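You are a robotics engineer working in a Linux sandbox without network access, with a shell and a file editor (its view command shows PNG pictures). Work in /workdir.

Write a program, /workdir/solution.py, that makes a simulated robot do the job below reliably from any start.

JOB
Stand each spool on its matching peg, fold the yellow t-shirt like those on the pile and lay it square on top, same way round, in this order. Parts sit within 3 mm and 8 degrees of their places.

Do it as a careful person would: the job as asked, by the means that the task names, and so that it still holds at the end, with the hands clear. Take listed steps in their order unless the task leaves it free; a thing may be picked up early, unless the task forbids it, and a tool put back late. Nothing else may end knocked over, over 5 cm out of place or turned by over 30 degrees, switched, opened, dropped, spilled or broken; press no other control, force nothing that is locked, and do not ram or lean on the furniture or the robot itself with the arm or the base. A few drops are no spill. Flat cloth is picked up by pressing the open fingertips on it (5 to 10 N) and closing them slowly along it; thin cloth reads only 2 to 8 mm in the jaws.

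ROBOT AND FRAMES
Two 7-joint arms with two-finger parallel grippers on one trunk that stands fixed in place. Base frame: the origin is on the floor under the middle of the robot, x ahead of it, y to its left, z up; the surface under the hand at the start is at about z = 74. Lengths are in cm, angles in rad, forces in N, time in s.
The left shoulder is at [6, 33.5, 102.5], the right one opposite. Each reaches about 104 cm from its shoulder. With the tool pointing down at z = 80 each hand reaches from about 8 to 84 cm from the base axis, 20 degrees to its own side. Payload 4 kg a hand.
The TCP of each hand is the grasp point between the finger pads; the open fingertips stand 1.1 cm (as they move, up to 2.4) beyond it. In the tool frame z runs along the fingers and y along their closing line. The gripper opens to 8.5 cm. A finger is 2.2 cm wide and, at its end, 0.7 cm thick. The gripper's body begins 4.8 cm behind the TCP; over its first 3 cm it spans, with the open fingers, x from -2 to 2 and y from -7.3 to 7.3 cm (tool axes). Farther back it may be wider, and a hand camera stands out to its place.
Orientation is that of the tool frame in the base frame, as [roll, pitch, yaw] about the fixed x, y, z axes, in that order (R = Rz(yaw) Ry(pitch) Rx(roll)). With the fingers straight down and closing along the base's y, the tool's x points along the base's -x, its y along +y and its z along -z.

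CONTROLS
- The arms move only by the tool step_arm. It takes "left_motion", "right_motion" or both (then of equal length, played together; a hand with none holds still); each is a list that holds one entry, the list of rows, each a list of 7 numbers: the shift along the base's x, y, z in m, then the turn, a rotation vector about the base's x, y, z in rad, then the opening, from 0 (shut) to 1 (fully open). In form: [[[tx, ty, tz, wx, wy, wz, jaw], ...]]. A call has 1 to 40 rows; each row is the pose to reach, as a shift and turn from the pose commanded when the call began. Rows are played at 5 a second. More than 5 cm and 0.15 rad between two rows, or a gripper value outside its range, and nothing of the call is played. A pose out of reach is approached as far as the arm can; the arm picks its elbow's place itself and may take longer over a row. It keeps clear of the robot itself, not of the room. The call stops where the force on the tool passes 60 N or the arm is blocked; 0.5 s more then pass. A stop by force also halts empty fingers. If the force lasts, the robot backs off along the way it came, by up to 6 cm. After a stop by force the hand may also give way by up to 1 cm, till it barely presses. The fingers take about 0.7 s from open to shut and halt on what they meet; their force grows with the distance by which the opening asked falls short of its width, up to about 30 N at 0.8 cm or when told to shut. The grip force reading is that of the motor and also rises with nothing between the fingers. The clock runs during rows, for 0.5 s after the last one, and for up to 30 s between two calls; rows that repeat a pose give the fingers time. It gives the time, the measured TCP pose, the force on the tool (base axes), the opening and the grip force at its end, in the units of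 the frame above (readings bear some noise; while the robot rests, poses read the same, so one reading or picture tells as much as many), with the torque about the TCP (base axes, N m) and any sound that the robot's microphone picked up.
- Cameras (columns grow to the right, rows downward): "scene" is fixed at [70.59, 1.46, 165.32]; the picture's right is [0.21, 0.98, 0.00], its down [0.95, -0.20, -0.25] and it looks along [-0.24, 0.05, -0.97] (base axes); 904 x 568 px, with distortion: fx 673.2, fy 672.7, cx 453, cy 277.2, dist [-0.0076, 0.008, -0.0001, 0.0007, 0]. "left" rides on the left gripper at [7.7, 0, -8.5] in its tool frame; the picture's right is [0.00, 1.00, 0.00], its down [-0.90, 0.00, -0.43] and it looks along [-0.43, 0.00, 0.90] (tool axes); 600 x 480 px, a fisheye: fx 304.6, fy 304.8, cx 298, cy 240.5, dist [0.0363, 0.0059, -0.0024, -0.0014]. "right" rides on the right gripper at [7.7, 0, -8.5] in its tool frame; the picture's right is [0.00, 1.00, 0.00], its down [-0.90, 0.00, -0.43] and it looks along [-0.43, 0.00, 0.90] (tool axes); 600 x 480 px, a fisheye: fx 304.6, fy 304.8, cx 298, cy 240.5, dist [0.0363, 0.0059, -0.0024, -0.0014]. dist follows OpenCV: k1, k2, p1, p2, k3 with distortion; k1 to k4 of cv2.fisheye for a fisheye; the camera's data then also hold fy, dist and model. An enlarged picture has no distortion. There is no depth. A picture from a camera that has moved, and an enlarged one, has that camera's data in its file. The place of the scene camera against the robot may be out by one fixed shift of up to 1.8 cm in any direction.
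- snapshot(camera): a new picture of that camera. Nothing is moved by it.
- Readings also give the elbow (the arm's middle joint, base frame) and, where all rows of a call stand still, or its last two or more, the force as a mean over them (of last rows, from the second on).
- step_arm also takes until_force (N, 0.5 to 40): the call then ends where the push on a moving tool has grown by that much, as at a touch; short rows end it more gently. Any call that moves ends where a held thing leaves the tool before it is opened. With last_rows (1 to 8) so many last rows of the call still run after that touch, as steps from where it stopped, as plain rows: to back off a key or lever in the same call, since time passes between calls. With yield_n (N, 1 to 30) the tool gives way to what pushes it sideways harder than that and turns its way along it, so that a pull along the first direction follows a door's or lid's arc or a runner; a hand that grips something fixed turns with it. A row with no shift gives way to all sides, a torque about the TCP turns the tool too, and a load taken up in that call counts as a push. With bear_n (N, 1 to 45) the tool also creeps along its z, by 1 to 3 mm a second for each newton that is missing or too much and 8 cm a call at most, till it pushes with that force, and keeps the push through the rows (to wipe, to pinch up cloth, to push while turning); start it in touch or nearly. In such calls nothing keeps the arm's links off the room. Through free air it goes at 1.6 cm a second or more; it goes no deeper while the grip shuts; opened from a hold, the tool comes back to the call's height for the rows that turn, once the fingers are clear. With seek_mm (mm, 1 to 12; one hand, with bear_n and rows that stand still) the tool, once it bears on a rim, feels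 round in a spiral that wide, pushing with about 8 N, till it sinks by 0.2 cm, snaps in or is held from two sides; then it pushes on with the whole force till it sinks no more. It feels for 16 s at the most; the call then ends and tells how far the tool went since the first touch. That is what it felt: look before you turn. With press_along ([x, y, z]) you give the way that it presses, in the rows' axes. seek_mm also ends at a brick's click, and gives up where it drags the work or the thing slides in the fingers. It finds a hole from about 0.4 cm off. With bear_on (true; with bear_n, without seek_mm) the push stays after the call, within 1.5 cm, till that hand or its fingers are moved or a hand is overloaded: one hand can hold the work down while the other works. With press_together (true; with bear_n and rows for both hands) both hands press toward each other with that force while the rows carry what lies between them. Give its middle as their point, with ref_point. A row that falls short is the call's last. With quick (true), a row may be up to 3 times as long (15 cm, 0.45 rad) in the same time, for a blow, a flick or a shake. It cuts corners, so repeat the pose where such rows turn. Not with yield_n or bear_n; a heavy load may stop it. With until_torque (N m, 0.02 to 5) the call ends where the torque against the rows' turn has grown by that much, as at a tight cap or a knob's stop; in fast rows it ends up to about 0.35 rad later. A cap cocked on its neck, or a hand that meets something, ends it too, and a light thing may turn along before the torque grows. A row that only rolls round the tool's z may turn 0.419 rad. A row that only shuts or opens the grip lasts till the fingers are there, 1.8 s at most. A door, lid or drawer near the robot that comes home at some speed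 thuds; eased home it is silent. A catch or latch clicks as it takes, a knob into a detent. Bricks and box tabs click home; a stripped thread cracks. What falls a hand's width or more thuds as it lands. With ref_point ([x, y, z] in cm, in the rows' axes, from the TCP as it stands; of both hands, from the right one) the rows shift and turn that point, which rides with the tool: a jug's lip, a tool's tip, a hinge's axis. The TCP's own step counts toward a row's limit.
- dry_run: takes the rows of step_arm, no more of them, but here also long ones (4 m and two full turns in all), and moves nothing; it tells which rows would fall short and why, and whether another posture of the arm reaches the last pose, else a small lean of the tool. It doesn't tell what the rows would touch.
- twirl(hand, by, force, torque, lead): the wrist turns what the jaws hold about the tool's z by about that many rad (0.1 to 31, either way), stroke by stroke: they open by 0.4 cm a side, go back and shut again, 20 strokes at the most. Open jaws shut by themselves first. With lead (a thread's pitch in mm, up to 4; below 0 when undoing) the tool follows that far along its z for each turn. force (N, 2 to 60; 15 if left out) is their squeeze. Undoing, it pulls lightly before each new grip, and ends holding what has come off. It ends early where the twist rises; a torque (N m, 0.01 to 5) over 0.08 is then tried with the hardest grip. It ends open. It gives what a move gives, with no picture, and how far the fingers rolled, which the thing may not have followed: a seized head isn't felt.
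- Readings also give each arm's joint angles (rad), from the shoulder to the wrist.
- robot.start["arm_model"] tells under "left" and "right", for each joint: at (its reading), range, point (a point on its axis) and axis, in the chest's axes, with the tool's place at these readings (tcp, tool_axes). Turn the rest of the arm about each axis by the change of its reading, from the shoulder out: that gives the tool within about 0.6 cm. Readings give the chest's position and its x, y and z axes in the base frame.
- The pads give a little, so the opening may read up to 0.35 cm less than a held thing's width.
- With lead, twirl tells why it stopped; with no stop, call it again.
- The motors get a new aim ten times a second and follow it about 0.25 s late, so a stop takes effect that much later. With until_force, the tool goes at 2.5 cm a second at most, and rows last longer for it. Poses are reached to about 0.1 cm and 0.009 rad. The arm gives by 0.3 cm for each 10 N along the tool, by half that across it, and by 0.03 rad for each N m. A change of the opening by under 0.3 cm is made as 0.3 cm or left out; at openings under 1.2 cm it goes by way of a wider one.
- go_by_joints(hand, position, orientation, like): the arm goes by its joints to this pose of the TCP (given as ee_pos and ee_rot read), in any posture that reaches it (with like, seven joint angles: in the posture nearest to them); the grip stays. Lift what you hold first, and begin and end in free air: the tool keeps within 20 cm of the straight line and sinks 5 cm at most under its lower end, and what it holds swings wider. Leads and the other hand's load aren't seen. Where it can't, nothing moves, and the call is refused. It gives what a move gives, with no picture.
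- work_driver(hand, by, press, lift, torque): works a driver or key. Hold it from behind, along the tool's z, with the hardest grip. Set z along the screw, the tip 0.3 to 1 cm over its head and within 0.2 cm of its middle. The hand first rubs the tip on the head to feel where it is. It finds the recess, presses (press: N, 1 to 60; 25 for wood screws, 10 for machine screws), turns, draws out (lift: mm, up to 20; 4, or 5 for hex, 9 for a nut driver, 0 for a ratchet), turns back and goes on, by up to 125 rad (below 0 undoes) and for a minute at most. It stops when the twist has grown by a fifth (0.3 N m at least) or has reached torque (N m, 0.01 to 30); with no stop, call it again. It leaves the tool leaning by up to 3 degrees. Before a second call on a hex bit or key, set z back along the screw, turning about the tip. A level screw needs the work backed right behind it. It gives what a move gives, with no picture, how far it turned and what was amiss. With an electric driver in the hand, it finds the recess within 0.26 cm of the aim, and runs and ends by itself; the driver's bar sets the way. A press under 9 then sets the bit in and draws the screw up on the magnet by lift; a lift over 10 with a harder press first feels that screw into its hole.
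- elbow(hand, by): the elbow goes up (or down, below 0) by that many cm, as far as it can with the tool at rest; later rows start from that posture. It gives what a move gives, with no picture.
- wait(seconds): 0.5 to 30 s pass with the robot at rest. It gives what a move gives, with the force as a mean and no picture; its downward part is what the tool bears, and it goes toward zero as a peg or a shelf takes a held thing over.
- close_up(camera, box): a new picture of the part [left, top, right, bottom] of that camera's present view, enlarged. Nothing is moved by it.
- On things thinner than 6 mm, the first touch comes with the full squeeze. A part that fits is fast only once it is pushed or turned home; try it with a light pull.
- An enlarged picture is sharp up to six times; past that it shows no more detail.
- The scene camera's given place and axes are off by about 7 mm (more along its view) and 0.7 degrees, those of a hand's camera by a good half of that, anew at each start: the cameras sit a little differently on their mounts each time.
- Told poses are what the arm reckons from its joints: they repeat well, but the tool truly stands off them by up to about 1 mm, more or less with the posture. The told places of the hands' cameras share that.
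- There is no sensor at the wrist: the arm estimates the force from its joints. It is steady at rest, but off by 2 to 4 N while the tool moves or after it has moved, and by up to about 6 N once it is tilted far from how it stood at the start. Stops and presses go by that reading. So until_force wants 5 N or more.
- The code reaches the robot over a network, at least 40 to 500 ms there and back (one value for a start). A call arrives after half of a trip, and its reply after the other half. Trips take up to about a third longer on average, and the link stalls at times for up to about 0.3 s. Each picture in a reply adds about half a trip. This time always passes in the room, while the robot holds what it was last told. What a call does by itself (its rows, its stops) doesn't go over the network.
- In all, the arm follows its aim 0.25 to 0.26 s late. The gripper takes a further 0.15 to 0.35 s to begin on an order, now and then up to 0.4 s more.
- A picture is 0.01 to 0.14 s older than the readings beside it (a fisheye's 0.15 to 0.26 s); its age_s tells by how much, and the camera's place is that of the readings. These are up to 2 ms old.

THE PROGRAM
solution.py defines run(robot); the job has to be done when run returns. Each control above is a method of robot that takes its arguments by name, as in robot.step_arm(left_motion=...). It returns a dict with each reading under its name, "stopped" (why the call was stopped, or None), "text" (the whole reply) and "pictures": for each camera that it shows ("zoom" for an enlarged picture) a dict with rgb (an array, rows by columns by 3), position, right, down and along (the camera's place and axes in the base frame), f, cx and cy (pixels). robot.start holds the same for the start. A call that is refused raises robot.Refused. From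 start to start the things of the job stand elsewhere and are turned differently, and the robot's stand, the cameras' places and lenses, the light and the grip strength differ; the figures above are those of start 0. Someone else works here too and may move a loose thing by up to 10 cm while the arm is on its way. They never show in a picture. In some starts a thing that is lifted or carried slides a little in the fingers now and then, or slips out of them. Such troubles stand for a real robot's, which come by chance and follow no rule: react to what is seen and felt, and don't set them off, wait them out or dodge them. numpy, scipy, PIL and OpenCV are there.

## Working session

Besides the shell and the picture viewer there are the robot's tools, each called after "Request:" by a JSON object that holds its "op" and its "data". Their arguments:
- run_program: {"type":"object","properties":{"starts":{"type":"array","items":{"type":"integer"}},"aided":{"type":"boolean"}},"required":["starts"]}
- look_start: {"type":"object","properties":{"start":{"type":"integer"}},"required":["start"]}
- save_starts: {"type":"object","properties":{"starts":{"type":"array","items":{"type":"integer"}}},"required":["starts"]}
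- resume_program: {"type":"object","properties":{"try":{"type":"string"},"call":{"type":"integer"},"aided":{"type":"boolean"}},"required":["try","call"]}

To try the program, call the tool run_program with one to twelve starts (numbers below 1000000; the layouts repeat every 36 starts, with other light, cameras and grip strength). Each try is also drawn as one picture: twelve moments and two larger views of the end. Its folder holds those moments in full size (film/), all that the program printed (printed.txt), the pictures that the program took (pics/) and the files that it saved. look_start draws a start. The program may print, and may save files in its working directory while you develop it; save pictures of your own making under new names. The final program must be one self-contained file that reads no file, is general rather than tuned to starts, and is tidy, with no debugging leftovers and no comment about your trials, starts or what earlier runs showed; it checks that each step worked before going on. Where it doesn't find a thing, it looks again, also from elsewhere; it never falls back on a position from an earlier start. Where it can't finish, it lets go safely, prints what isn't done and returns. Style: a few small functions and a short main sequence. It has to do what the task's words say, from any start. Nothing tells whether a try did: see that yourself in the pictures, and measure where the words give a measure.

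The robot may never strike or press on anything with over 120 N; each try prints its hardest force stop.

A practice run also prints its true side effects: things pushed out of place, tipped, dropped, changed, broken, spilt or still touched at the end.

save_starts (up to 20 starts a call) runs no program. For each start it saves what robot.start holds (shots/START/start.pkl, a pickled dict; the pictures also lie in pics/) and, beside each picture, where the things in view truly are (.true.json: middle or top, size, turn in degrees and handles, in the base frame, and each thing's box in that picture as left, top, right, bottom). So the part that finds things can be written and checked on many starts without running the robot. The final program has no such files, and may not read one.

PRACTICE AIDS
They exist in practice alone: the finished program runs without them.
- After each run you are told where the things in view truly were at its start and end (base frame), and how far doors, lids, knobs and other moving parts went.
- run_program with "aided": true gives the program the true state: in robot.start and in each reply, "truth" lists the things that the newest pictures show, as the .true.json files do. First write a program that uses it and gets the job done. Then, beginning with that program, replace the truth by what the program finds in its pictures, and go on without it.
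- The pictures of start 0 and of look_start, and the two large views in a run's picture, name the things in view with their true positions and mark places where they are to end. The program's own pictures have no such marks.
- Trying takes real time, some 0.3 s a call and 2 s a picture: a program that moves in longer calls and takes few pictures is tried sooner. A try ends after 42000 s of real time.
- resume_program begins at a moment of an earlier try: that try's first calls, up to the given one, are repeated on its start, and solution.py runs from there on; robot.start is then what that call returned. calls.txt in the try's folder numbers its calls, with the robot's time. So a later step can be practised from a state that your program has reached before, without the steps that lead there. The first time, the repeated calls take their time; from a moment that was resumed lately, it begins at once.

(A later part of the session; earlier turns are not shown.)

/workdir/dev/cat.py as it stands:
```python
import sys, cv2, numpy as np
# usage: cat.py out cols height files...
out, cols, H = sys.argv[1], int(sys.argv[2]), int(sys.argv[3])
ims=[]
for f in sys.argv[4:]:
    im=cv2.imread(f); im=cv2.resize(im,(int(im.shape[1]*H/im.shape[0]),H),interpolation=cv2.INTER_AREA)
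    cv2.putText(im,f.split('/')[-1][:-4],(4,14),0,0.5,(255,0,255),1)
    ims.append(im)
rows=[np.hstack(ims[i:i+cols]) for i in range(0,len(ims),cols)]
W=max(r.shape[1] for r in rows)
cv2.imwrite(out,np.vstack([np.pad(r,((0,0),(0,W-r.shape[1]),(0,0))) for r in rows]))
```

View /workdir/dev/o.jpg

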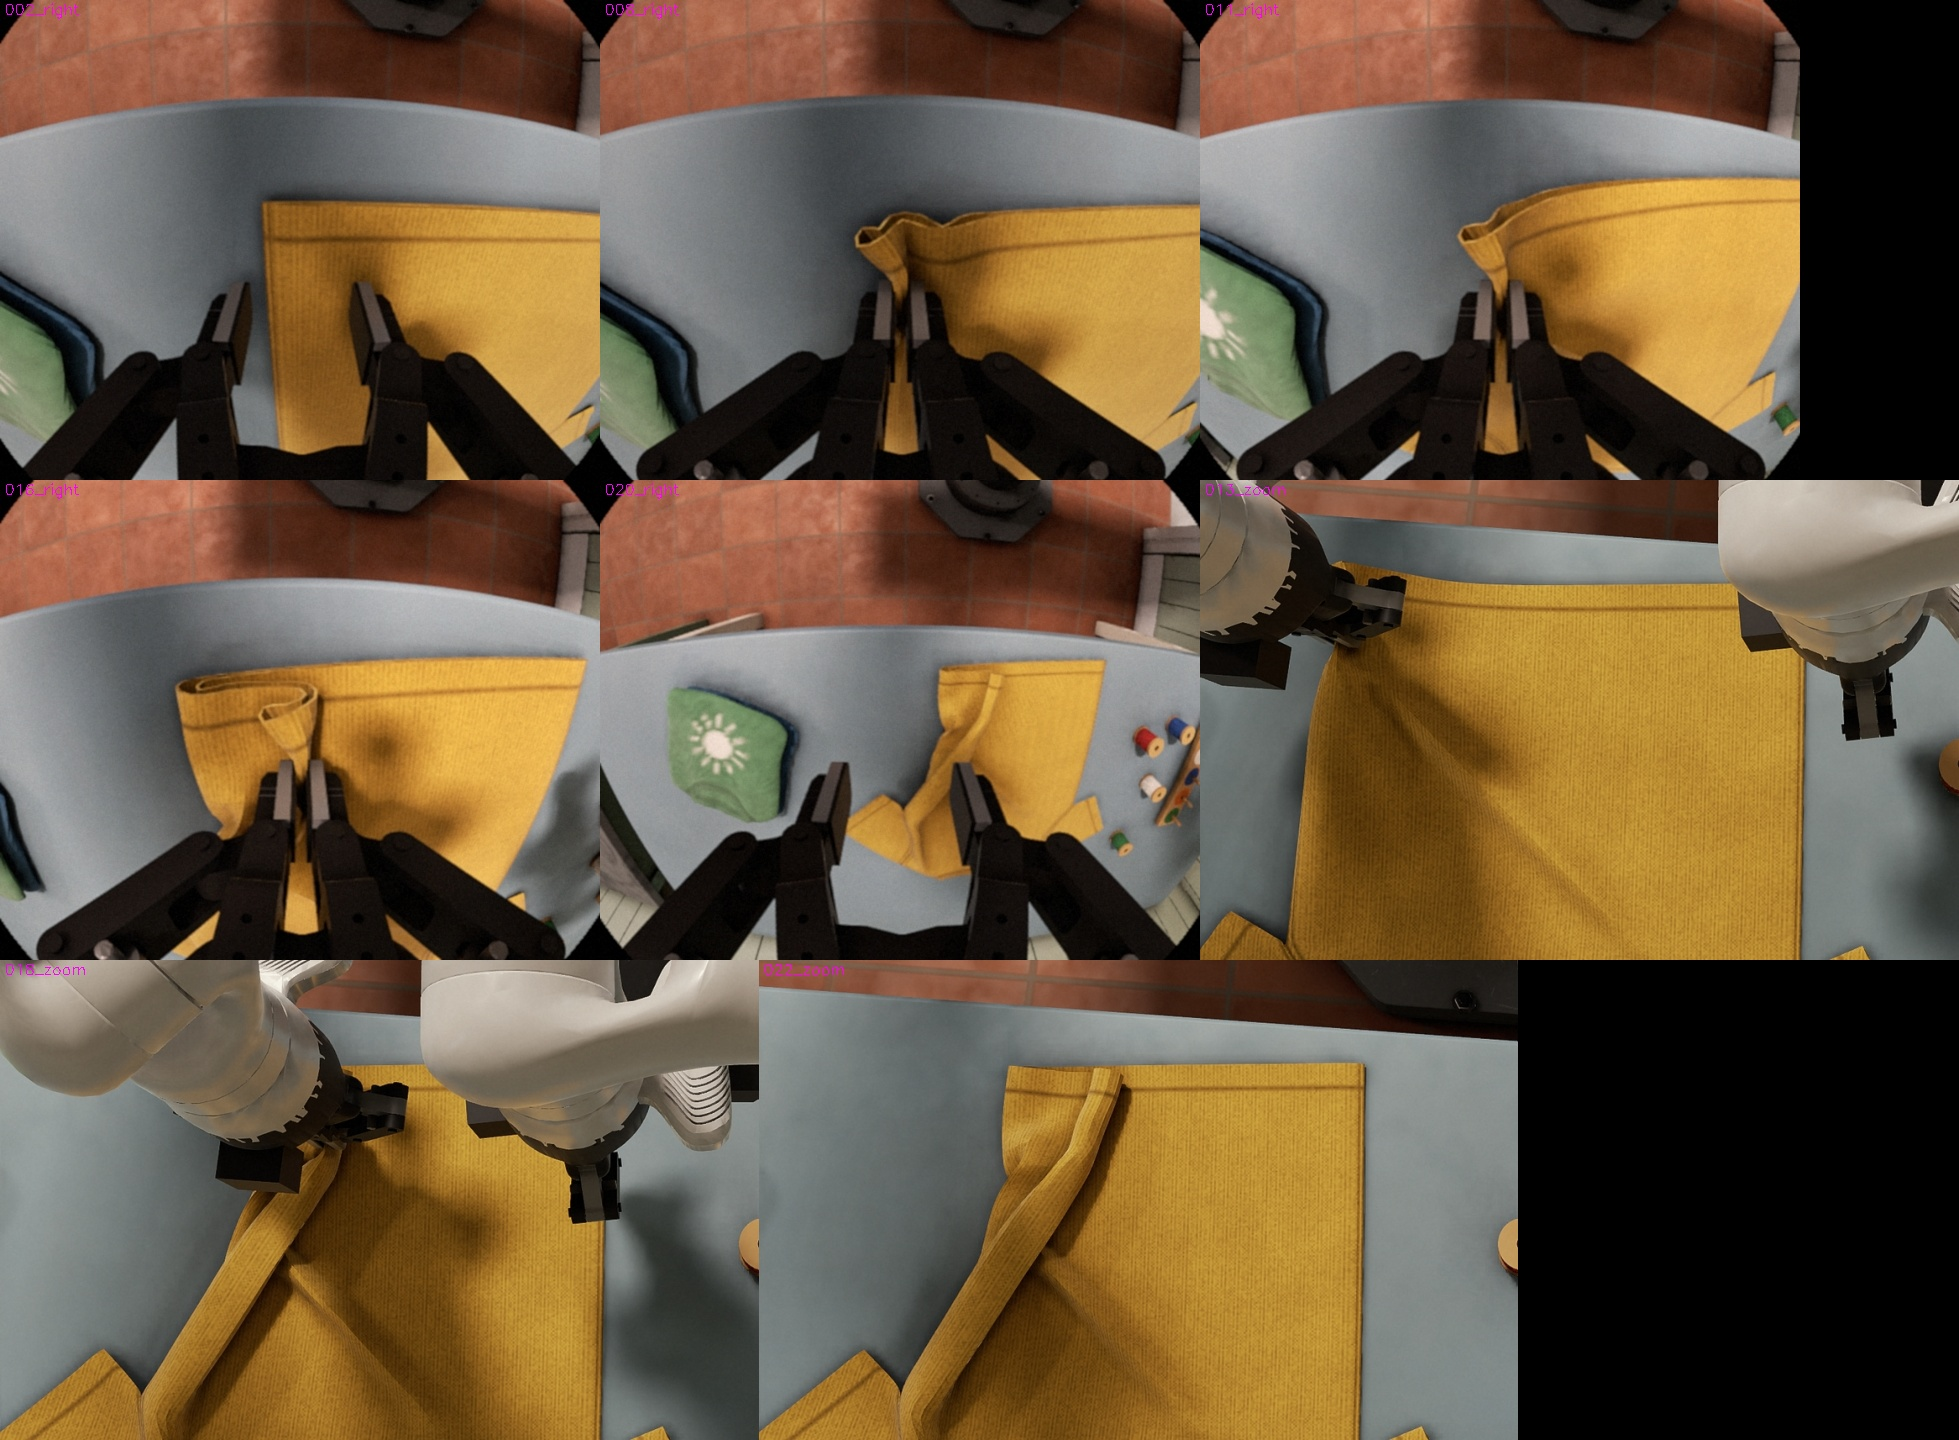

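```bash
cd /workdir; which gcc g++ cc clang; python3 -c "import numba" ; cat > dev/base.py <<'E'
import time
import numpy as np
import cv2
from scipy.spatial.transform import Rotation as Rot

DOWN = Rot.from_euler("xyz", [np.pi, 0, np.pi])
SHOULDER = {"left": np.array([6, 33.5, 102.5]), "right": np.array([6, -33.5, 102.5])}
REV = {"left": np.pi, "right": -np.pi}
HANDS = ("left", "right")
TIP = 2.35
T0 = 74.0

def ori(yaw=0.0, lean=0.0, tilt=0.0):
    """yaw 0: camera toward the robot. lean>0: fingers point toward the camera's side. tilt>0: toward tool +y"""
    return Rot.from_euler("z", yaw) * DOWN * Rot.from_euler("y", lean) * Rot.from_euler("x", -tilt)

def tcp(pose):
    """pose = x,y,z of the lowest fingertip point, yaw, lean, tilt, opening cm"""
    R = ori(*pose[3:6]); M = R.as_matrix()
    off = TIP * M[:, 2] - 0.9 * np.clip(M[2, 0] * 6, -1, 1) * M[:, 0]
    return np.array(pose[:3]) - off, R

def reach(h, pose):
    p, R = tcp(pose)
    return np.linalg.norm(p - 31 * R.as_matrix()[:, 2] - SHOULDER[h])

class Rig:
    def __init__(s, robot):
        s.r = robot
        s.last = robot.start
        s.pos, s.rot, s.pose = {}, {}, {}
        for h in HANDS:
            s.sync(h)
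    def sync(s, h):
        s.pos[h] = np.array(s.last[h + "_ee_pos"], float)
        s.rot[h] = Rot.from_euler("xyz", s.last[h + "_ee_rot"])
        M = s.rot[h].as_matrix()
        yaw = np.arctan2(-M[1, 0], -M[0, 0])
        mid = 2.5 if h == "left" else -2.5
        yaw = (yaw - mid + np.pi) % (2 * np.pi) - np.pi + mid
        lean = np.arcsin(M[2, 0])
        z = ori(yaw, lean).inv().apply(M[:, 2])
        pose = np.array([0, 0, 0, yaw, lean, np.arctan2(z[1], z[2]), s.pose[h][6] if h in s.pose else (s.last[h + "_gripper_width"] if s.last[h + "_grasp_force"] < 2 else 0)])
        pose[:3] = s.pos[h] - tcp(pose)[0]
        s.pose[h] = pose
    def rows(s, h, path):
        out = []
        for q in path:
            p, R = tcp(q)
            out.append([float(v) for v in [*((p - s.pos[h]) / 100), *(R * s.rot[h].inv()).as_rotvec(), np.clip(q[6] / 8.5, 0, 1)]])
        return [out]
    def play(s, paths, **kw):
        n = max(len(p) for p in paths.values())
        paths = {h: list(p) + [p[-1]] * (n - len(p)) for h, p in paths.items()}
        for a in range(0, n, 40):
            t = time.time()
            s.last = s.r.step_arm(**{h + "_motion": s.rows(h, p[a:a + 40]) for h, p in paths.items()}, **kw)
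            err = {}
            for h, p in paths.items():
                s.pose[h] = np.array(p[a:a + 40][-1], float)
                s.pos[h], s.rot[h] = tcp(s.pose[h])
                err[h] = np.round(s.last[h + "_ee_pos"] - s.pos[h], 2).tolist(), round((Rot.from_euler("xyz", s.last[h + "_ee_rot"]) * s.rot[h].inv()).magnitude(), 3)
                if s.last["stopped"] or kw or np.linalg.norm(err[h][0]) > 0.8: s.sync(h)
            print("rows", min(40, n - a), "real %.0f" % (time.time() - t), "clock", s.last["clock"], s.last["stopped"] or "",
                  *[f"\n   {h[0]} tip {np.round(s.pose[h][:3],2).tolist()} err {err[h]} F {s.last[h + '_force']} w {s.last[h + '_gripper_width']} g {s.last[h+'_grasp_force']}" for h in paths], flush=True)
            if s.last["stopped"]: break
        return s.last
    def go(s, step=4.0, turn=0.13, kw={}, **ways):
        """ways: hand -> list of poses (equal count)"""
        out = {h: [] for h in ways}
        cur = {h: s.pose[h] for h in ways}
        for k in range(len(next(iter(ways.values())))):
            nxt = {h: np.array([c if v is None else v for c, v in zip(cur[h], ways[h][k])], float) for h in ways}
            n = max(int(np.ceil(max(1, (np.linalg.norm((nxt[h] - cur[h])[:3]) + 2.5 * np.abs(nxt[h] - cur[h])[4:6].sum()) / step, np.linalg.norm((nxt[h] - cur[h])[3:6]) / turn))) for h in ways)
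            for h in ways: out[h] += [cur[h] + (nxt[h] - cur[h]) * i / n for i in range(1, n + 1)]
            cur = nxt
        return s.play(out, **kw)
    def shirt(s):
        for t in s.last.get("truth", []):
            if t["name"] == "yellow t-shirt":
                print({k: v for k, v in t.items() if k not in("name","corners")}); return t

def D(dx=0, dy=0, dz=0, yaw=0, lean=0, tilt=0, w=0):
    return np.array([dx, dy, dz, yaw, lean, tilt, w], float)

def least_lean(h, poses, lo=0.0, lim=70.5):
    for lean in np.arange(lo, 1.0, 0.02):
        if all(reach(h, [*p[:4], lean, *p[5:]]) < lim for p in poses): break
    return lean

def pinch(g, inward, n=7):
    """inward: hand -> unit xy vector into the cloth; the finger on the cloth stays put"""
    g.play({h: [g.pose[h]] * 2 for h in inward}, bear_n=n, press_along=[0, 0, -1])
    paths = {}
    for h, d in inward.items():
        w = g.pose[h][6]
        paths[h] = [g.pose[h] + D(d[0] * f * (w - .4) / 2, d[1] * f * (w - .4) / 2, w=-f * w) for f in (.15, .3, .45, .6, .8, 1, 1)]
    return g.play(paths, bear_n=n, press_along=[0, 0, -1])
E
cat dev/base.py > solution.py; cat >> solution.py <<'E'

def side_fold(g, x0, yc, s, half=9.0):
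    w = 3.4
    spots = {"left": (2.2, 13.0), "right": (29.8, 20.7)}
    start = {}
    for h, (u, v) in spots.items():
        p = np.array([x0 + u, yc + s * (v + w / 2), T0 + 0.9, REV[h], 0, 0, w])
        q = p.copy(); q[1] = yc + s * (2 * half - v - 4)
        top = p.copy(); top[2] += 8
        p[4] = least_lean(h, [p, q, top], 0.35)
        start[h] = p
        print(h, p)
    g.go(**{h: [start[h] + D(dz=8)] for h in HANDS})
    g.go(**{h: [start[h]] for h in HANDS}, step=3)
    snap(g)
    pinch(g, {h: (0, -s) for h in HANDS})
    snap(g)
    paths = {}
    for h, (u, v) in spots.items():
        d = v + .2 - half
        p = g.pose[h]
        paths[h] = []
        for t in np.linspace(0, np.pi, 17)[1:]:
            k = 1 - 0.12 * abs(np.sin(2 * t))
            q = p.copy(); q[1] = yc + s * (half + d * k * np.cos(t)); q[2] = T0 + .3 + 1.1 * t / np.pi + (d-.3) * k * np.sin(t)
            paths[h].append(q)
    g.play({h: p[:8] for h, p in paths.items()})
    snap(g)
    g.play({h: p[8:] for h, p in paths.items()})
    snap(g)
    g.play({h: [g.pose[h] + D(w=1.8)] + [g.pose[h] + D(dy=-s * k, w=1.8) for k in (1, 2, 3, 4)] + [g.pose[h] + D(dy=-s * 4.5, dz=k, w=1.8) for k in (2, 5, 9)] for h in HANDS})
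    snap(g)
    g.shirt()

def snap(g):
    g.r.snapshot(camera="left"); g.r.snapshot(camera="right"); g.r.close_up(camera="scene", box=[90,180,530,568])

def run(robot):
    g = Rig(robot)
    x0, yc = 47, -15
    g.go(left=[[45, 15, 95, REV["left"], .3, 0, 3.4]], right=[[68, -15, 95, REV["right"], .3, 0, 3.4]])
    side_fold(g, x0, yc, 1)
    side_fold(g, x0, yc, -1)
    g.go(left=[[50, 15, 100, None, 0, 0, None]], right=[[62, -45, 100, None, 0, 0, None]])
    snap(g)
E
```

```text
which: no gcc in (/usr/local/sbin:/usr/local/bin:/usr/sbin:/usr/bin:/sbin:/bin)
which: no g++ in (/usr/local/sbin:/usr/local/bin:/usr/sbin:/usr/bin:/sbin:/bin)
which: no cc in (/usr/local/sbin:/usr/local/bin:/usr/sbin:/usr/bin:/sbin:/bin)
which: no clang in (/usr/local/sbin:/usr/local/bin:/usr/sbin:/usr/bin:/sbin:/bin)
Traceback (most recent call last):
  File "<string>", line 1, in <module>
    import numba
ModuleNotFoundError: No module named 'numba'
```

Request:
{"op": "run_program", "data": {"starts": [7], "aided": true}}

```text
start 7: the program ran to its end; ended at 51 s after 49 calls; force stops 0; side effects: none; picture: runs/006_start7/film.png
truly, at the start (base frame, cm): red spool middle [56.0, 7.6, 76.0], turned -67.0 degrees; white spool middle [64.9, 13.3, 76.0], turned -54.0 degrees; blue spool middle [54.1, 14.2, 76.0], turned 58.0 degrees; orange spool middle [50.2, 31.0, 76.0], turned -147.0 degrees; green spool middle [77.7, 12.5, 76.0], turned -150.0 degrees; yellow t-shirt middle [67.5, -15.0, 74.2], its own corners (two of the hem, then the upper outer ends) [[47.0, -30.0, 74.2], [47.0, 0.1, 74.3], [77.6, 8.1, 74.3], [77.6, -38.0, 74.3]], the middle of its top edge [85.5, -15.0, 74.2], 100% lying open; spool holder middle [64.0, 24.5, 76.3], turned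 0.0 degrees; folded green t-shirt middle [59.0, -51.8, 77.0], turned -110.0 degrees
truly, at the end (base frame, cm): red spool middle [56.0, 7.6, 76.0], turned -67.0 degrees; white spool middle [64.9, 13.3, 76.0], turned -54.0 degrees; blue spool middle [54.1, 14.2, 76.0], turned 58.0 degrees; orange spool middle [50.2, 31.0, 76.0], turned -147.0 degrees; green spool middle [77.7, 12.5, 76.0], turned -150.0 degrees; yellow t-shirt middle [68.0, -13.1, 74.7], its own corners (two of the hem, then the upper outer ends) [[53.8, -28.3, 74.5], [47.5, -11.6, 75.4], [78.2, -17.6, 74.9], [76.6, -7.2, 76.7]], the middle of its top edge [85.7, -10.3, 74.2], 55% lying open; folded green t-shirt middle [59.0, -51.8, 77.0], turned -110.0 degrees; folded blue t-shirt middle [59.3, -51.6, 75.0], turned -113.0 degrees; spool holder middle [64.0, 24.5, 76.3], turned 0.0 degrees
] err ([-0.05, 0.02, -0.27], 0.008) F [2.1, -0.2, -0.2] w 1.85 g 0.1 
   r tip [76.93, -22.4, 84.4] err ([-0.16, -0.11, -0.62], 0.01) F [0.4, 0.0, -0.4] w 1.85 g 0.1
{'centre': [67.4, -17.6, 74.4], 'top_z': 75.9, 'own_corners': [[46.9, -29.6, 74.2], [47.3, -10.5, 75.5], [77.1, -21.1, 75.0], [77.5, -37.7, 74.2]], 'lies_open': 0.79, 'neck': [85.4, -14.7, 74.2]}
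left [ 49.2        -29.7         74.9          3.14159265   0.47
   0.           3.4       ]
right [ 76.8        -37.4         74.9         -3.14159265   0.35
   0.           3.4       ]
rows 4 real 3 clock 29.1  
   l tip [49.2, -29.7, 82.9] err ([-0.04, 0.07, -0.28], 0.01) F [-0.2, -0.8, 0.4] w 3.4 g 0.0 
   r tip [76.8, -37.4, 82.9] err ([-0.12, -0.02, -0.64], 0.006) F [0.7, 0.4, -0.4] w 3.4 g 0.1
rows 3 real 12 clock 31.1  
   l tip [49.2, -29.7, 74.9] err ([-0.1, -0.02, -0.29], 0.01) F [0.7, -0.3, 0.6] w 3.4 g 0.0 
   r tip [76.8, -37.4, 74.9] err ([-0.08, -0.09, -0.58], 0.007) F [0.0, -0.3, 2.0] w 3.4 g 0.1
rows 2 real 12 clock 32.9  
   l tip [49.08, -29.71, 74.24] err ([-0.11, -0.02, -0.66], 0.008) F [0.3, 0.6, 4.2] w 3.4 g 0.4 
   r tip [76.73, -37.47, 74.21] err ([-0.07, -0.06, -0.69], 0.004) F [0.3, -0.3, 4.5] w 3.4 g 0.6
rows 7 real 21 clock 35.0  
   l tip [49.2, -28.42, 74.3] err ([0.1, -0.2, 0.06], 0.011) F [1.9, -4.2, 4.9] w 0.0 g 31.9 
   r tip [76.82, -35.96, 74.27] err ([0.09, 0.01, 0.06], 0.005) F [0.0, -1.0, 7.1] w 0.27 g 39.9
rows 8 real 27 clock 38.1  
   l tip [49.2, -24.0, 78.75] err ([0.0, 0.28, -0.53], 0.007) F [0.8, -2.2, -0.5] w 0.0 g 32.8 
   r tip [76.82, -24.0, 86.45] err ([-0.17, -0.02, -0.54], 0.005) F [0.1, -0.3, 0.5] w 0.27 g 39.4
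rows 8 real 34 clock 41.9  
   l tip [49.2, -19.8, 75.4] err ([-0.06, 0.24, -0.51], 0.007) F [-0.5, -0.2, 2.0] w 0.0 g 31.7 
   r tip [76.82, -12.1, 75.4] err ([-0.17, -0.03, -0.54], 0.01) F [0.5, -1.1, 2.0] w 0.27 g 39.9
rows 8 real 31 clock 46.1  
   l tip [49.2, -15.3, 84.4] err ([-0.09, 0.25, -0.65], 0.009) F [1.2, 0.5, 2.5] w 1.81 g 0.0 
   r tip [76.82, -7.6, 84.4] err ([-0.11, 0.0, -0.6], 0.01) F [1.1, -0.4, 0.9] w 1.76 g 0.2
{'centre': [68.0, -13.1, 74.7], 'top_z': 77.0, 'own_corners': [[53.8, -28.3, 74.5], [47.5, -11.6, 75.4], [78.2, -17.6, 74.9], [76.6, -7.2, 76.7]], 'lies_open': 0.55, 'neck': [85.7, -10.3, 74.2]}
rows 12 real 4 clock 50.1  
   l tip [50.0, 15.0, 100.0] err ([-0.07, 0.3, -0.62], 0.01) F [0.7, -1.8, -0.3] w 1.81 g 0.0 
   r tip [62.0, -45.0, 100.0] err ([-0.19, -0.02, -0.51], 0.004) F [0.5, 1.5, 0.0] w 1.76 g 0.0
```

```bash
cd /workdir; cat runs/006_start7/printed.txt | head -40; cd runs/006_start7/pics; ls *.png | tr '\n' ' '; python3 /workdir/dev/cat.py /workdir/dev/o.jpg 5 330 $(ls *left.png | sed -n 2,6p) $(ls *right.png | sed -n 2,6p) $(ls *left.png | sed -n 7,11p) $(ls *right.png | sed -n 7,11p); python3 /workdir/dev/cat.py /workdir/dev/o2.jpg 3 480 $(ls *zoom.png | sed -n '3p;4p;5p;8p;9p;11p')
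```

```text
rows 25 real 15 clock 6.3  
   l tip [45.0, 15.0, 95.0] err ([0.05, 0.0, 0.04], 0.003) F [0.1, -0.7, -0.2] w 3.32 g 0.1 
   r tip [68.0, -15.0, 95.0] err ([0.01, 0.02, 0.04], 0.004) F [-0.5, -0.8, 0.0] w 3.32 g 0.0
left [49.2        -0.3        74.9         3.14159265  0.35        0.
  3.4       ]
right [76.8         7.4        74.9        -3.14159265  0.49        0.
  3.4       ]
rows 7 real 11 clock 10.2  
   l tip [48.81, 1.23, 84.16] err ([-0.38, 1.52, 1.26], 0.008) F [1.3, -0.3, 1.1] w 3.32 g 0.0 
   r tip [76.8, 7.4, 82.9] err ([0.11, -0.04, 0.12], 0.005) F [-0.6, -0.2, 0.3] w 3.32 g 0.0
rows 4 real 4 clock 11.6  
   l tip [49.2, -0.3, 74.9] err ([0.04, 0.05, -0.03], 0.006) F [-0.4, -0.5, 1.3] w 3.32 g 0.0 
   r tip [76.8, 7.4, 74.9] err ([-0.02, -0.11, 0.0], 0.005) F [-0.5, -0.9, 1.7] w 3.32 g 0.0
rows 2 real 5 clock 13.4  
   l tip [49.15, -0.27, 74.52] err ([-0.05, 0.04, -0.38], 0.006) F [0.8, -1.2, 2.3] w 3.32 g 0.0 
   r tip [76.79, 7.31, 74.54] err ([-0.01, -0.08, -0.36], 0.004) F [0.1, -0.3, 2.4] w 3.32 g 0.1
rows 7 real 26 clock 16.0  
   l tip [49.25, -1.82, 74.27] err ([0.09, -0.04, -0.25], 0.009) F [2.1, 1.9, 7.3] w 0.13 g 39.7 
   r tip [76.93, 5.96, 74.32] err ([0.12, 0.13, -0.23], 0.013) F [-0.3, 1.9, 5.6] w 0.23 g 40.1
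rows 8 real 30 clock 19.8  
   l tip [49.25, -6.0, 78.75] err ([-0.09, 0.02, -0.37], 0.005) F [2.2, -0.8, 0.6] w 0.13 g 39.5 
   r tip [76.93, -6.0, 86.45] err ([-0.06, -0.01, -0.65], 0.006) F [1.1, -0.5, 0.2] w 0.23 g 40.1
rows 8 real 26 clock 22.7  
   l tip [49.25, -10.2, 75.4] err ([-0.08, 0.05, -0.34], 0.006) F [1.3, -2.0, 2.5] w 0.13 g 40.0 
   r tip [76.93, -17.9, 75.4] err ([-0.11, 0.0, -0.48], 0.003) F [-0.2, 0.3, 3.0] w 0.23 g 40.2
rows 8 real 26 clock 26.1  
   l tip [49.25, -14.7, 84.4] err ([-0.05, 0.02, -0.27], 0.008) F [2.1, -0.2, -0.2] w 1.85 g 0.1 
   r tip [76.93, -22.4, 84.4] err ([-0.16, -0.11, -0.62], 0.01) F [0.4, 0.0, -0.4] w 1.85 g 0.1
{'centre': [67.4, -17.6, 74.4], 'top_z': 75.9, 'own_corners': [[46.9, -29.6, 74.2], [47.3, -10.5, 75.5], [77.1, -21.1, 75.0], [77.5, -37.7, 74.2]], 'lies_open': 0.79, 'neck': [85.4, -14.7, 74.2]}
left [ 49.2        -29.7         74.9          3.14159265   0.47
   0.           3.4       ]
right [ 76.8        -37.4         74.9         -3.14159265   0.35
   0.           3.4       ]
rows 4 real 3 clock 29.1  
   l tip [49.2, -29.7, 82.9] err ([-0.04, 0.07, -0.28], 0.01) F [-0.2, -0.8, 0.4] w 3.4 g 0.0 
   r tip [76.8, -37.4, 82.9] err ([-0.12, -0.02, -0.64], 0.006) F [0.7, 0.4, -0.4] w 3.4 g 0.1
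rows 3 real 12 clock 31.1  
   l tip [49.2, -29.7, 74.9] err ([-0.1, -0.02, -0.29], 0.01) F [0.7, -0.3, 0.6] w 3.4 g 0.0 
   r tip [76.8, -37.4, 74.9] err ([-0.08, -0.09, -0.58], 0.007) F [0.0, -0.3, 2.0] w 3.4 g 0.1
rows 2 real 12 clock 32.9  
000_left.png 000_right.png 000_scene.png 006_left.png 007_right.png 008_zoom.png 011_left.png 012_right.png 013_zoom.png 016_left.png 017_right.png 018_zoom.png 020_left.png 021_right.png 022_zoom.png 025_left.png 026_right.png 027_zoom.png 030_left.png 032_right.png 033_zoom.png 036_left.png 037_right.png 038_zoom.png 041_left.png 042_right.png 043_zoom.png 045_left.png 046_right.png 047_zoom.png 050_left.png 051_right.png 052_zoom.png 054_left.png 055_right.png 056_zoom.png 
```

View /workdir/dev/o.jpg

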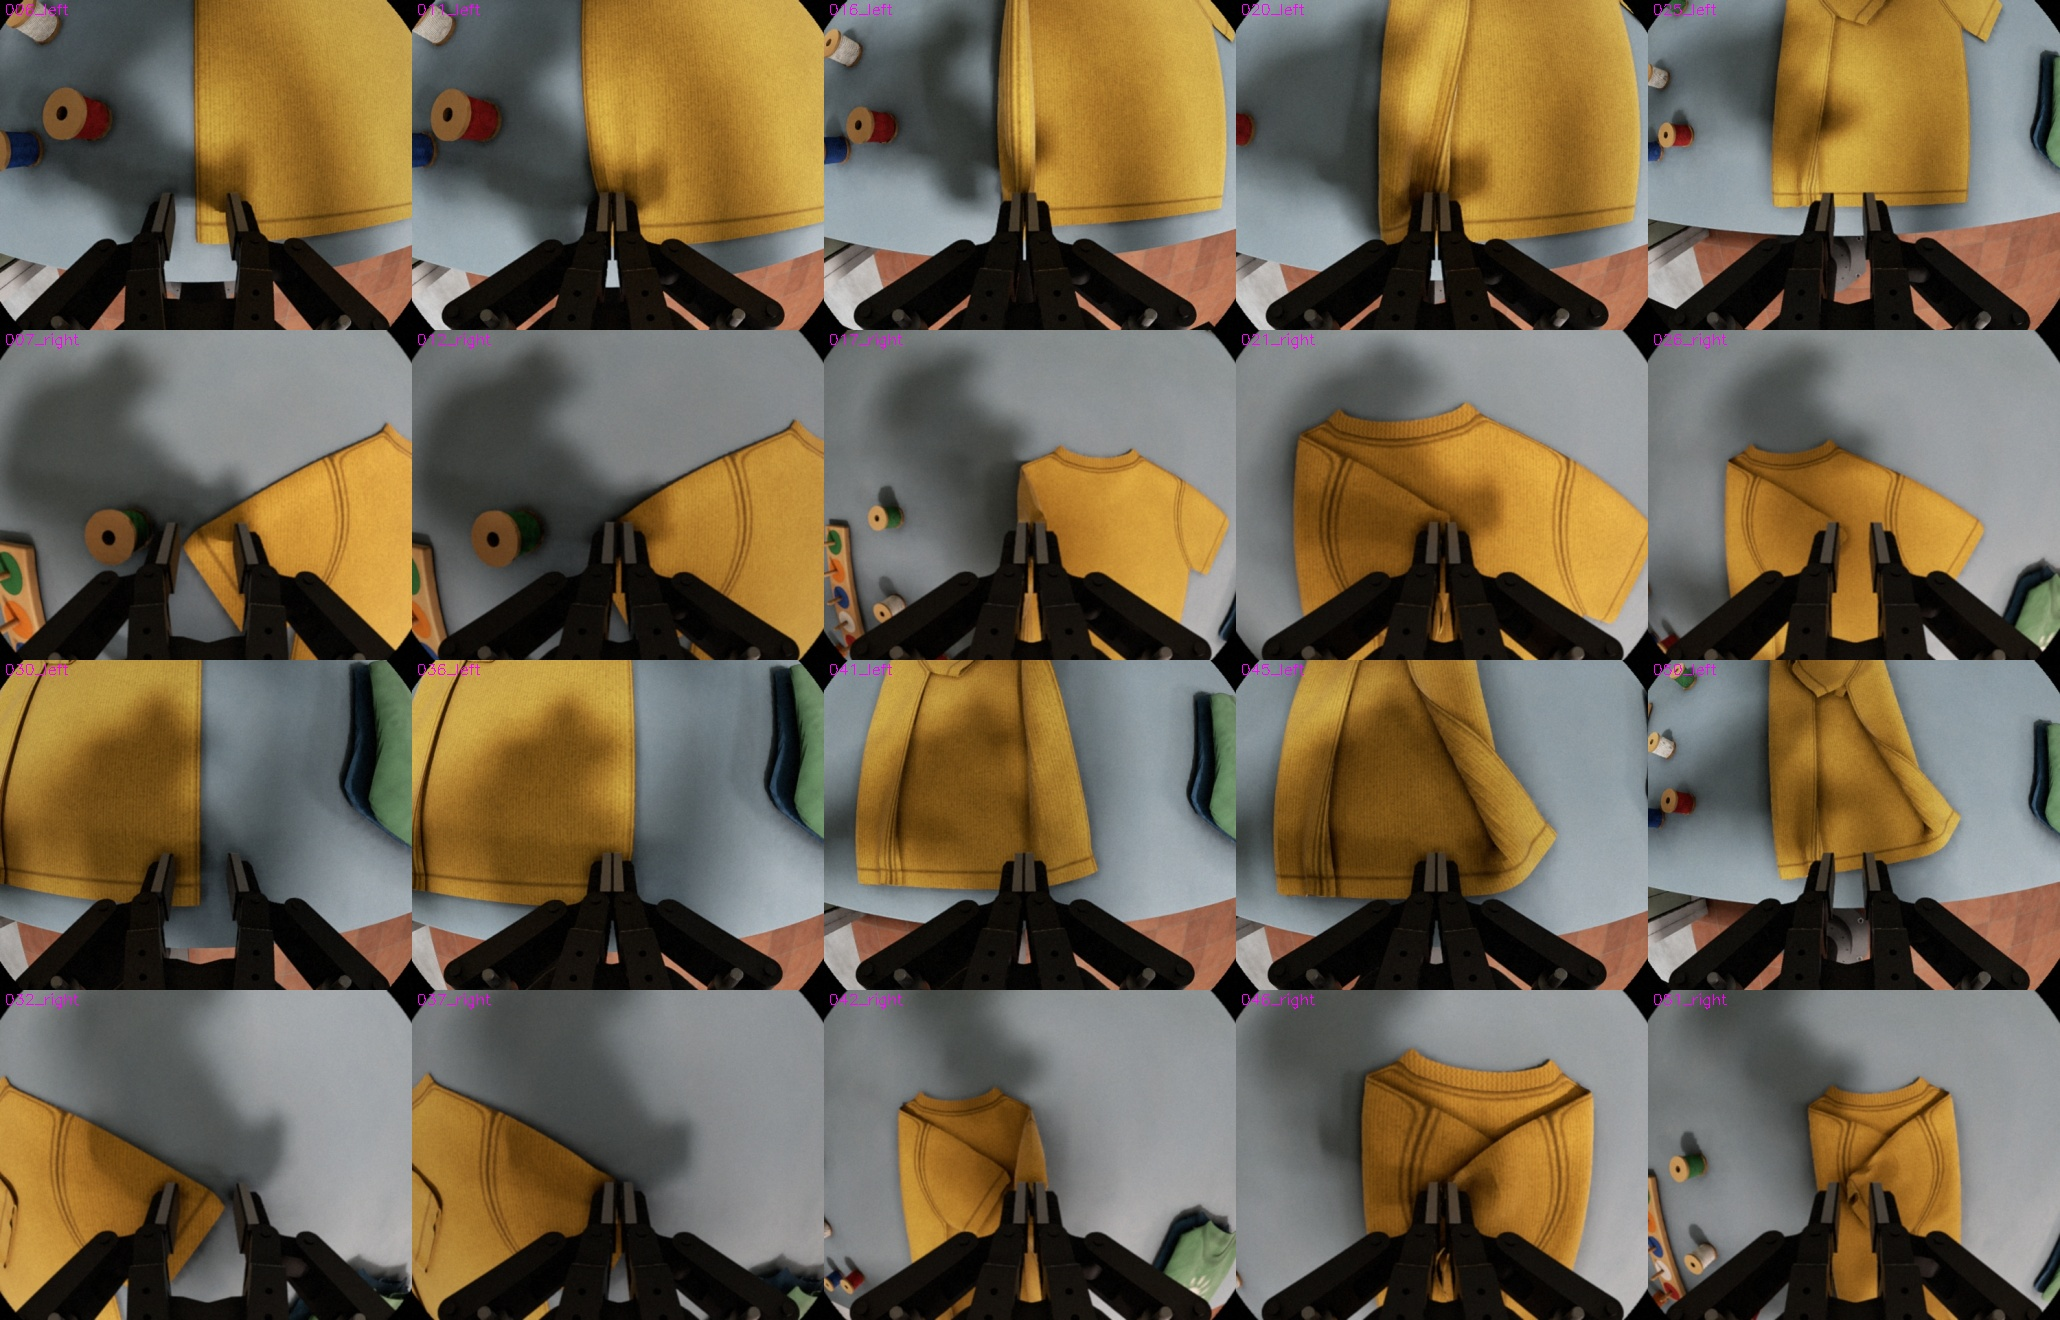

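View /workdir/dev/o2.jpg

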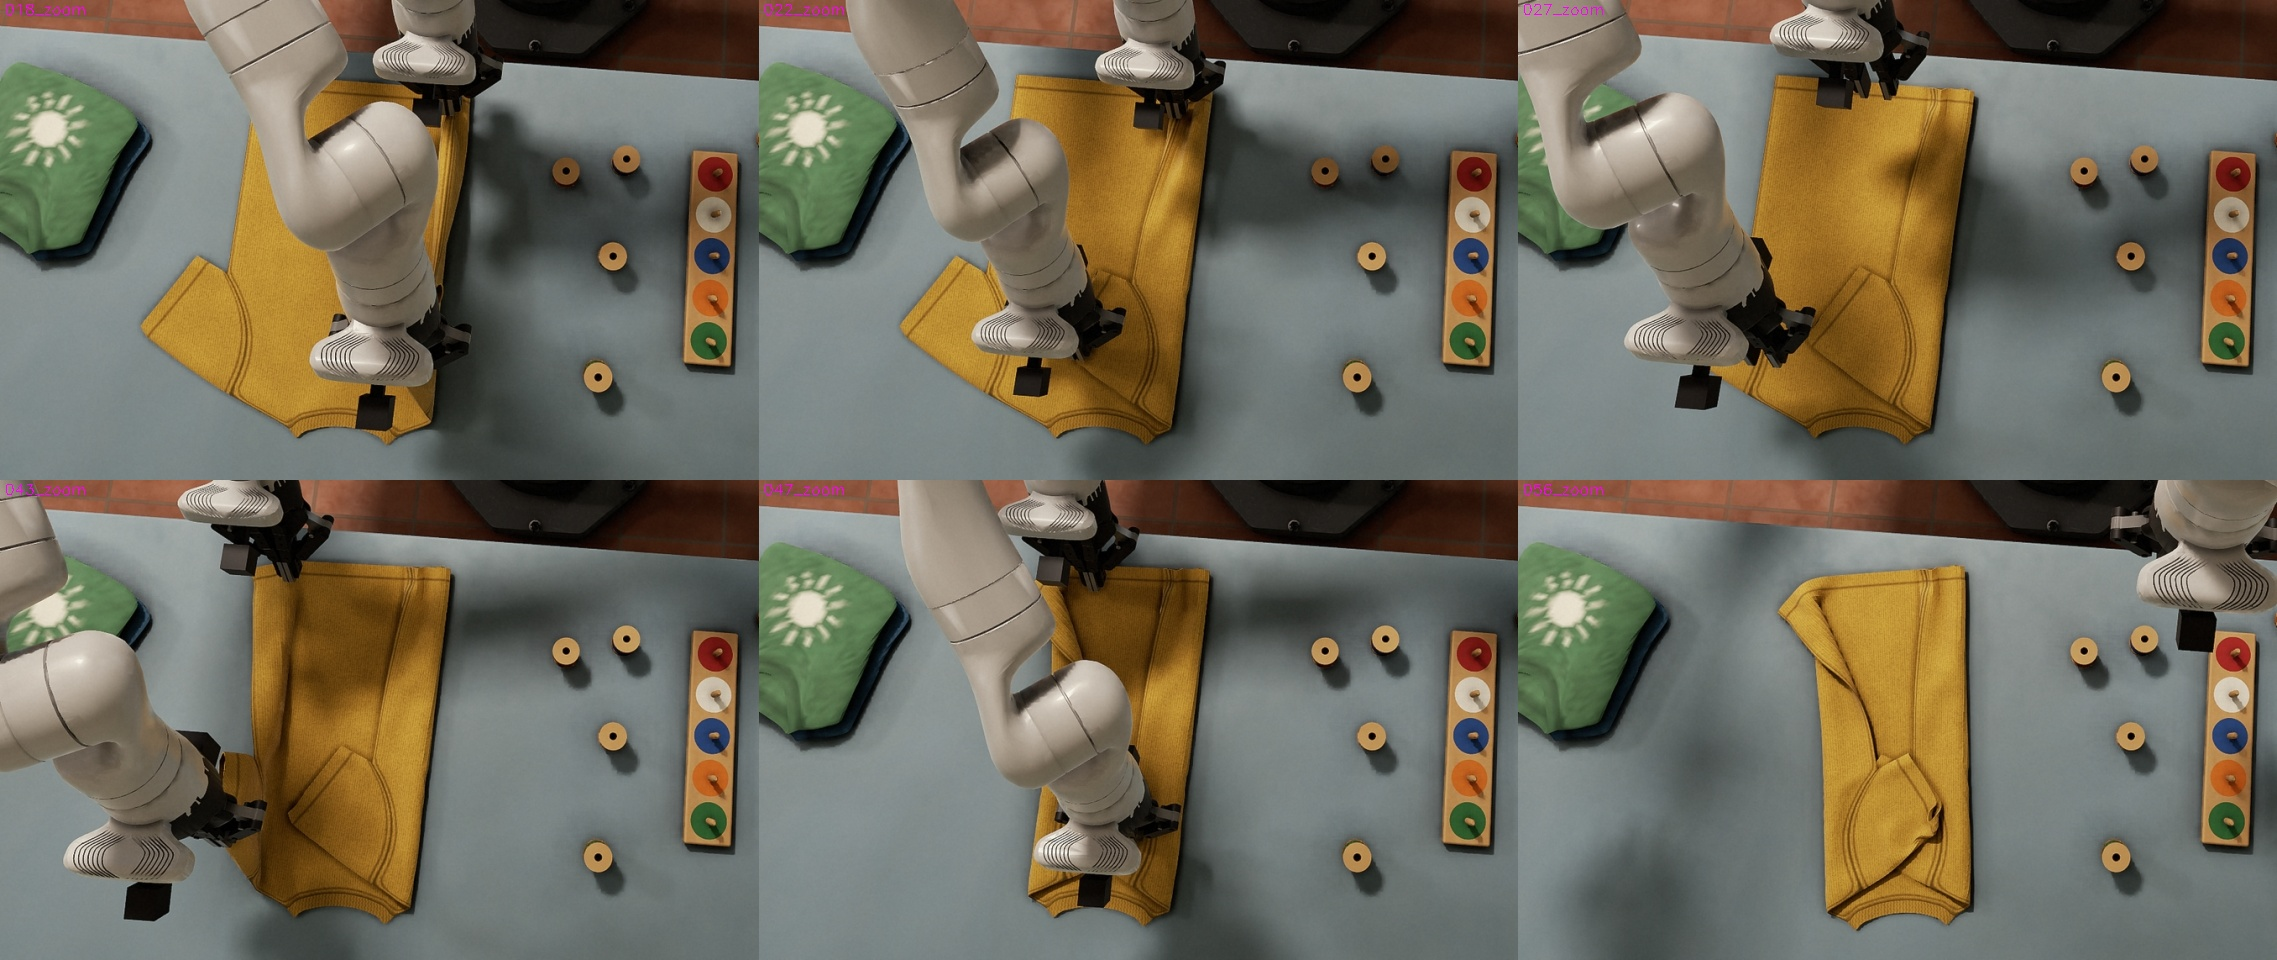

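```bash
cd /workdir; cat dev/base.py > solution.py; cat >> solution.py <<'E'

def zoom_tips(g):
    for h in HANDS: g.r.close_up(camera=h, box=[225, 210, 375, 360])

def run(robot):
    g = Rig(robot)
    x0, yc = 47, -15
    g.go(left=[[46, 8, 84, REV["left"], 0, 0, 3.4]], right=[[50, -36, 84, REV["right"], 0, 0, 3.4]])
    g.go(left=[[None, None, 74.5, None, None, None, None]], right=[[None, None, 74.5, None, None, None, None]])
    for z in (74.1, 73.9, 73.7):
        g.play({h: [np.array([*g.pose[h][:2], z, *g.pose[h][3:]])] * 2 for h in HANDS})
    S = {"left": 1, "right": -1}
    # u, e, w, tilt, depth, follow, rows
    for u, e, w, tilt, z, follow, n in ((2.2, 2.0, 3.4, 0, 73.9, 1, 8), (8.2, 2.0, 3.4, .07, 73.9, 1, 8), (14.2, 3.4, 3.0, 0, 73.9, 1, 8), (20, 2.0, 3.4, 0, 73.9, 0, 8)):
        print("variant", u, e, w, tilt, z, follow, n)
        P = {h: np.array([x0 + u, yc + s * (15 - e + w / 2), z, REV[h], 0.2, 0, w]) for h, s in S.items()}
        for h, s in S.items(): P[h][5] = s * tilt; P[h][2] += tilt * (w / 2 + .35) - tilt * 1.5
        g.go(**{h: [g.pose[h] + D(dz=3), P[h] + D(dz=3), P[h] + D(dz=.8), P[h], P[h]] for h in HANDS})
        g.play({h: [P[h] + D(dy=-s * follow * f * (w - .3) / 2, dz=.1 * f, w=-f * w, tilt=0) for f in [*np.linspace(0, 1 - 1.2 / w, n)[1:], 1, 1]] for h, s in S.items()})
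        zoom_tips(g)
        Q = dict(g.pose)
        g.play({h: [Q[h] + D(dy=-s * 1.0 * k, dz=1.2 * k) for k in (1, 2)] for h, s in S.items()})
        zoom_tips(g)
        g.play({h: [Q[h] + D(dz=.6), Q[h] + D(dz=.6, w=1.6), Q[h] + D(dz=.6, w=1.6, dy=s * 1.5), Q[h] + D(dz=.6, w=1.6, dy=s * 3), Q[h] + D(dz=3, w=1.6, dy=s * 4)] for h, s in S.items()})
    g.shirt()
E
```

```text
(no output)
```

Request:
{"op": "run_program", "data": {"starts": [7], "aided": true}}

```text
start 7: the program ran to its end; ended at 54 s after 37 calls; force stops 0; side effects: none; picture: runs/007_start7/film.png
truly, at the start (base frame, cm): red spool middle [56.0, 7.6, 76.0], turned -67.0 degrees; white spool middle [64.9, 13.3, 76.0], turned -54.0 degrees; blue spool middle [54.1, 14.2, 76.0], turned 58.0 degrees; orange spool middle [50.2, 31.0, 76.0], turned -147.0 degrees; green spool middle [77.7, 12.5, 76.0], turned -150.0 degrees; yellow t-shirt middle [67.5, -15.0, 74.2], its own corners (two of the hem, then the upper outer ends) [[47.0, -30.0, 74.2], [47.0, 0.1, 74.3], [77.6, 8.1, 74.3], [77.6, -38.0, 74.3]], the middle of its top edge [85.5, -15.0, 74.2], 100% lying open; spool holder middle [64.0, 24.5, 76.3], turned 0.0 degrees; folded green t-shirt middle [59.0, -51.8, 77.0], turned -110.0 degrees
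truly, at the end (base frame, cm): red spool middle [56.0, 7.6, 76.0], turned -67.0 degrees; white spool middle [64.9, 13.3, 76.0], turned -54.0 degrees; blue spool middle [54.1, 14.2, 76.0], turned 58.0 degrees; orange spool middle [50.2, 31.0, 76.0], turned -147.0 degrees; green spool middle [77.7, 12.5, 76.0], turned -150.0 degrees; yellow t-shirt middle [66.8, -12.2, 74.3], its own corners (two of the hem, then the upper outer ends) [[47.3, -25.8, 75.5], [47.8, 2.7, 74.2], [74.4, 8.9, 74.1], [75.4, -35.1, 74.3]], the middle of its top edge [84.3, -12.5, 74.2], 97% lying open; folded blue t-shirt middle [59.3, -51.6, 75.0], turned -113.0 degrees; folded green t-shirt middle [59.0, -51.8, 77.0], turned -110.0 degrees; spool holder middle [64.0, 24.5, 76.3], turned 0.0 degrees
55.2, -28.15, 74.04] err ([0.06, -0.02, 0.19], 0.004) F [0.5, -3.7, 5.1] w 0.0 g 29.1
rows 2 real 12 clock 27.1  
   l tip [55.2, -3.85, 76.44] err ([0.04, -0.07, 0.04], 0.002) F [1.6, -0.4, 0.7] w 0.21 g 39.4 
   r tip [55.2, -26.15, 76.44] err ([0.01, -0.06, -0.0], 0.003) F [0.2, -0.7, -0.5] w 0.0 g 28.9
rows 5 real 18 clock 29.7  
   l tip [55.2, 2.15, 77.04] err ([0.0, 0.05, -0.0], 0.002) F [0.0, 0.1, 0.5] w 1.6 g 0.2 
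   r tip [55.2, -32.15, 77.04] err ([0.02, -0.05, 0.02], 0.006) F [1.2, 1.3, -1.1] w 1.6 g 0.0
variant 14.2 3.4 3.0 0 73.9 1 8
rows 7 real 8 clock 31.8  
   l tip [61.2, -1.9, 73.9] err ([0.08, -0.03, 0.34], 0.005) F [1.9, -0.4, 5.2] w 3.0 g 0.6 
   r tip [61.2, -28.1, 73.9] err ([0.14, 0.0, 0.34], 0.005) F [-1.4, -0.3, 7.2] w 2.96 g 0.0
rows 9 real 29 clock 34.3  
   l tip [61.2, -3.25, 74.0] err ([0.13, -0.02, 0.29], 0.003) F [-0.8, 0.9, 4.6] w 0.27 g 15.9 
   r tip [61.2, -26.75, 74.0] err ([0.14, -0.1, 0.3], 0.005) F [-1.6, -2.6, 5.6] w 0.0 g 0.1
rows 2 real 13 clock 35.8  
   l tip [61.2, -5.25, 76.4] err ([0.04, -0.02, 0.06], 0.003) F [2.0, -0.9, 0.7] w 0.27 g 15.5 
   r tip [61.2, -24.75, 76.4] err ([0.05, -0.02, 0.01], 0.004) F [-0.7, -0.4, 0.0] w 0.0 g 0.1
rows 5 real 17 clock 38.5  
   l tip [61.2, 0.75, 77.0] err ([0.07, 0.03, 0.04], 0.004) F [0.2, 0.5, 0.3] w 1.55 g 0.1 
   r tip [61.2, -30.75, 77.0] err ([0.05, -0.02, 0.05], 0.007) F [-0.3, 0.2, 0.5] w 1.6 g 0.0
variant 20 2.0 3.4 0 73.9 0 8
rows 6 real 9 clock 40.4  
   l tip [67.0, -0.3, 73.9] err ([0.1, -0.01, 0.28], 0.003) F [0.5, 0.7, 3.7] w 3.36 g 0.1 
   r tip [67.0, -29.7, 73.9] err ([0.11, 0.02, 0.24], 0.005) F [-1.2, 0.2, 5.0] w 3.4 g 0.7
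rows 9 real 103 clock 49.5  
   l tip [67.0, -0.3, 74.0] err ([0.06, -0.27, 0.3], 0.007) F [1.8, -2.6, 3.9] w 0.36 g 10.4 
   r tip [67.0, -29.7, 74.0] err ([0.16, 0.13, 0.26], 0.011) F [0.3, 0.9, 3.8] w 0.36 g 7.2
rows 2 real 14 clock 51.1  
   l tip [67.0, -2.3, 76.4] err ([0.05, -0.03, 0.02], 0.004) F [1.6, -0.2, -1.2] w 0.32 g 10.0 
   r tip [67.0, -27.7, 76.4] err ([-0.05, -0.02, -0.03], 0.005) F [0.8, -1.0, 0.1] w 0.32 g 6.2
rows 5 real 19 clock 53.7  
   l tip [67.0, 3.7, 77.0] err ([-0.05, 0.07, 0.01], 0.003) F [-0.5, -1.1, 1.1] w 1.64 g 0.2 
   r tip [67.0, -33.7, 77.0] err ([-0.06, 0.0, -0.03], 0.007) F [0.4, 0.0, 0.7] w 1.64 g 0.1
{'centre': [66.8, -12.2, 74.3], 'top_z': 76.2, 'own_corners': [[47.3, -25.8, 75.5], [47.8, 2.7, 74.2], [74.4, 8.9, 74.1], [75.4, -35.1, 74.3]], 'lies_open': 0.97, 'neck': [84.3, -12.5, 74.2]}
```

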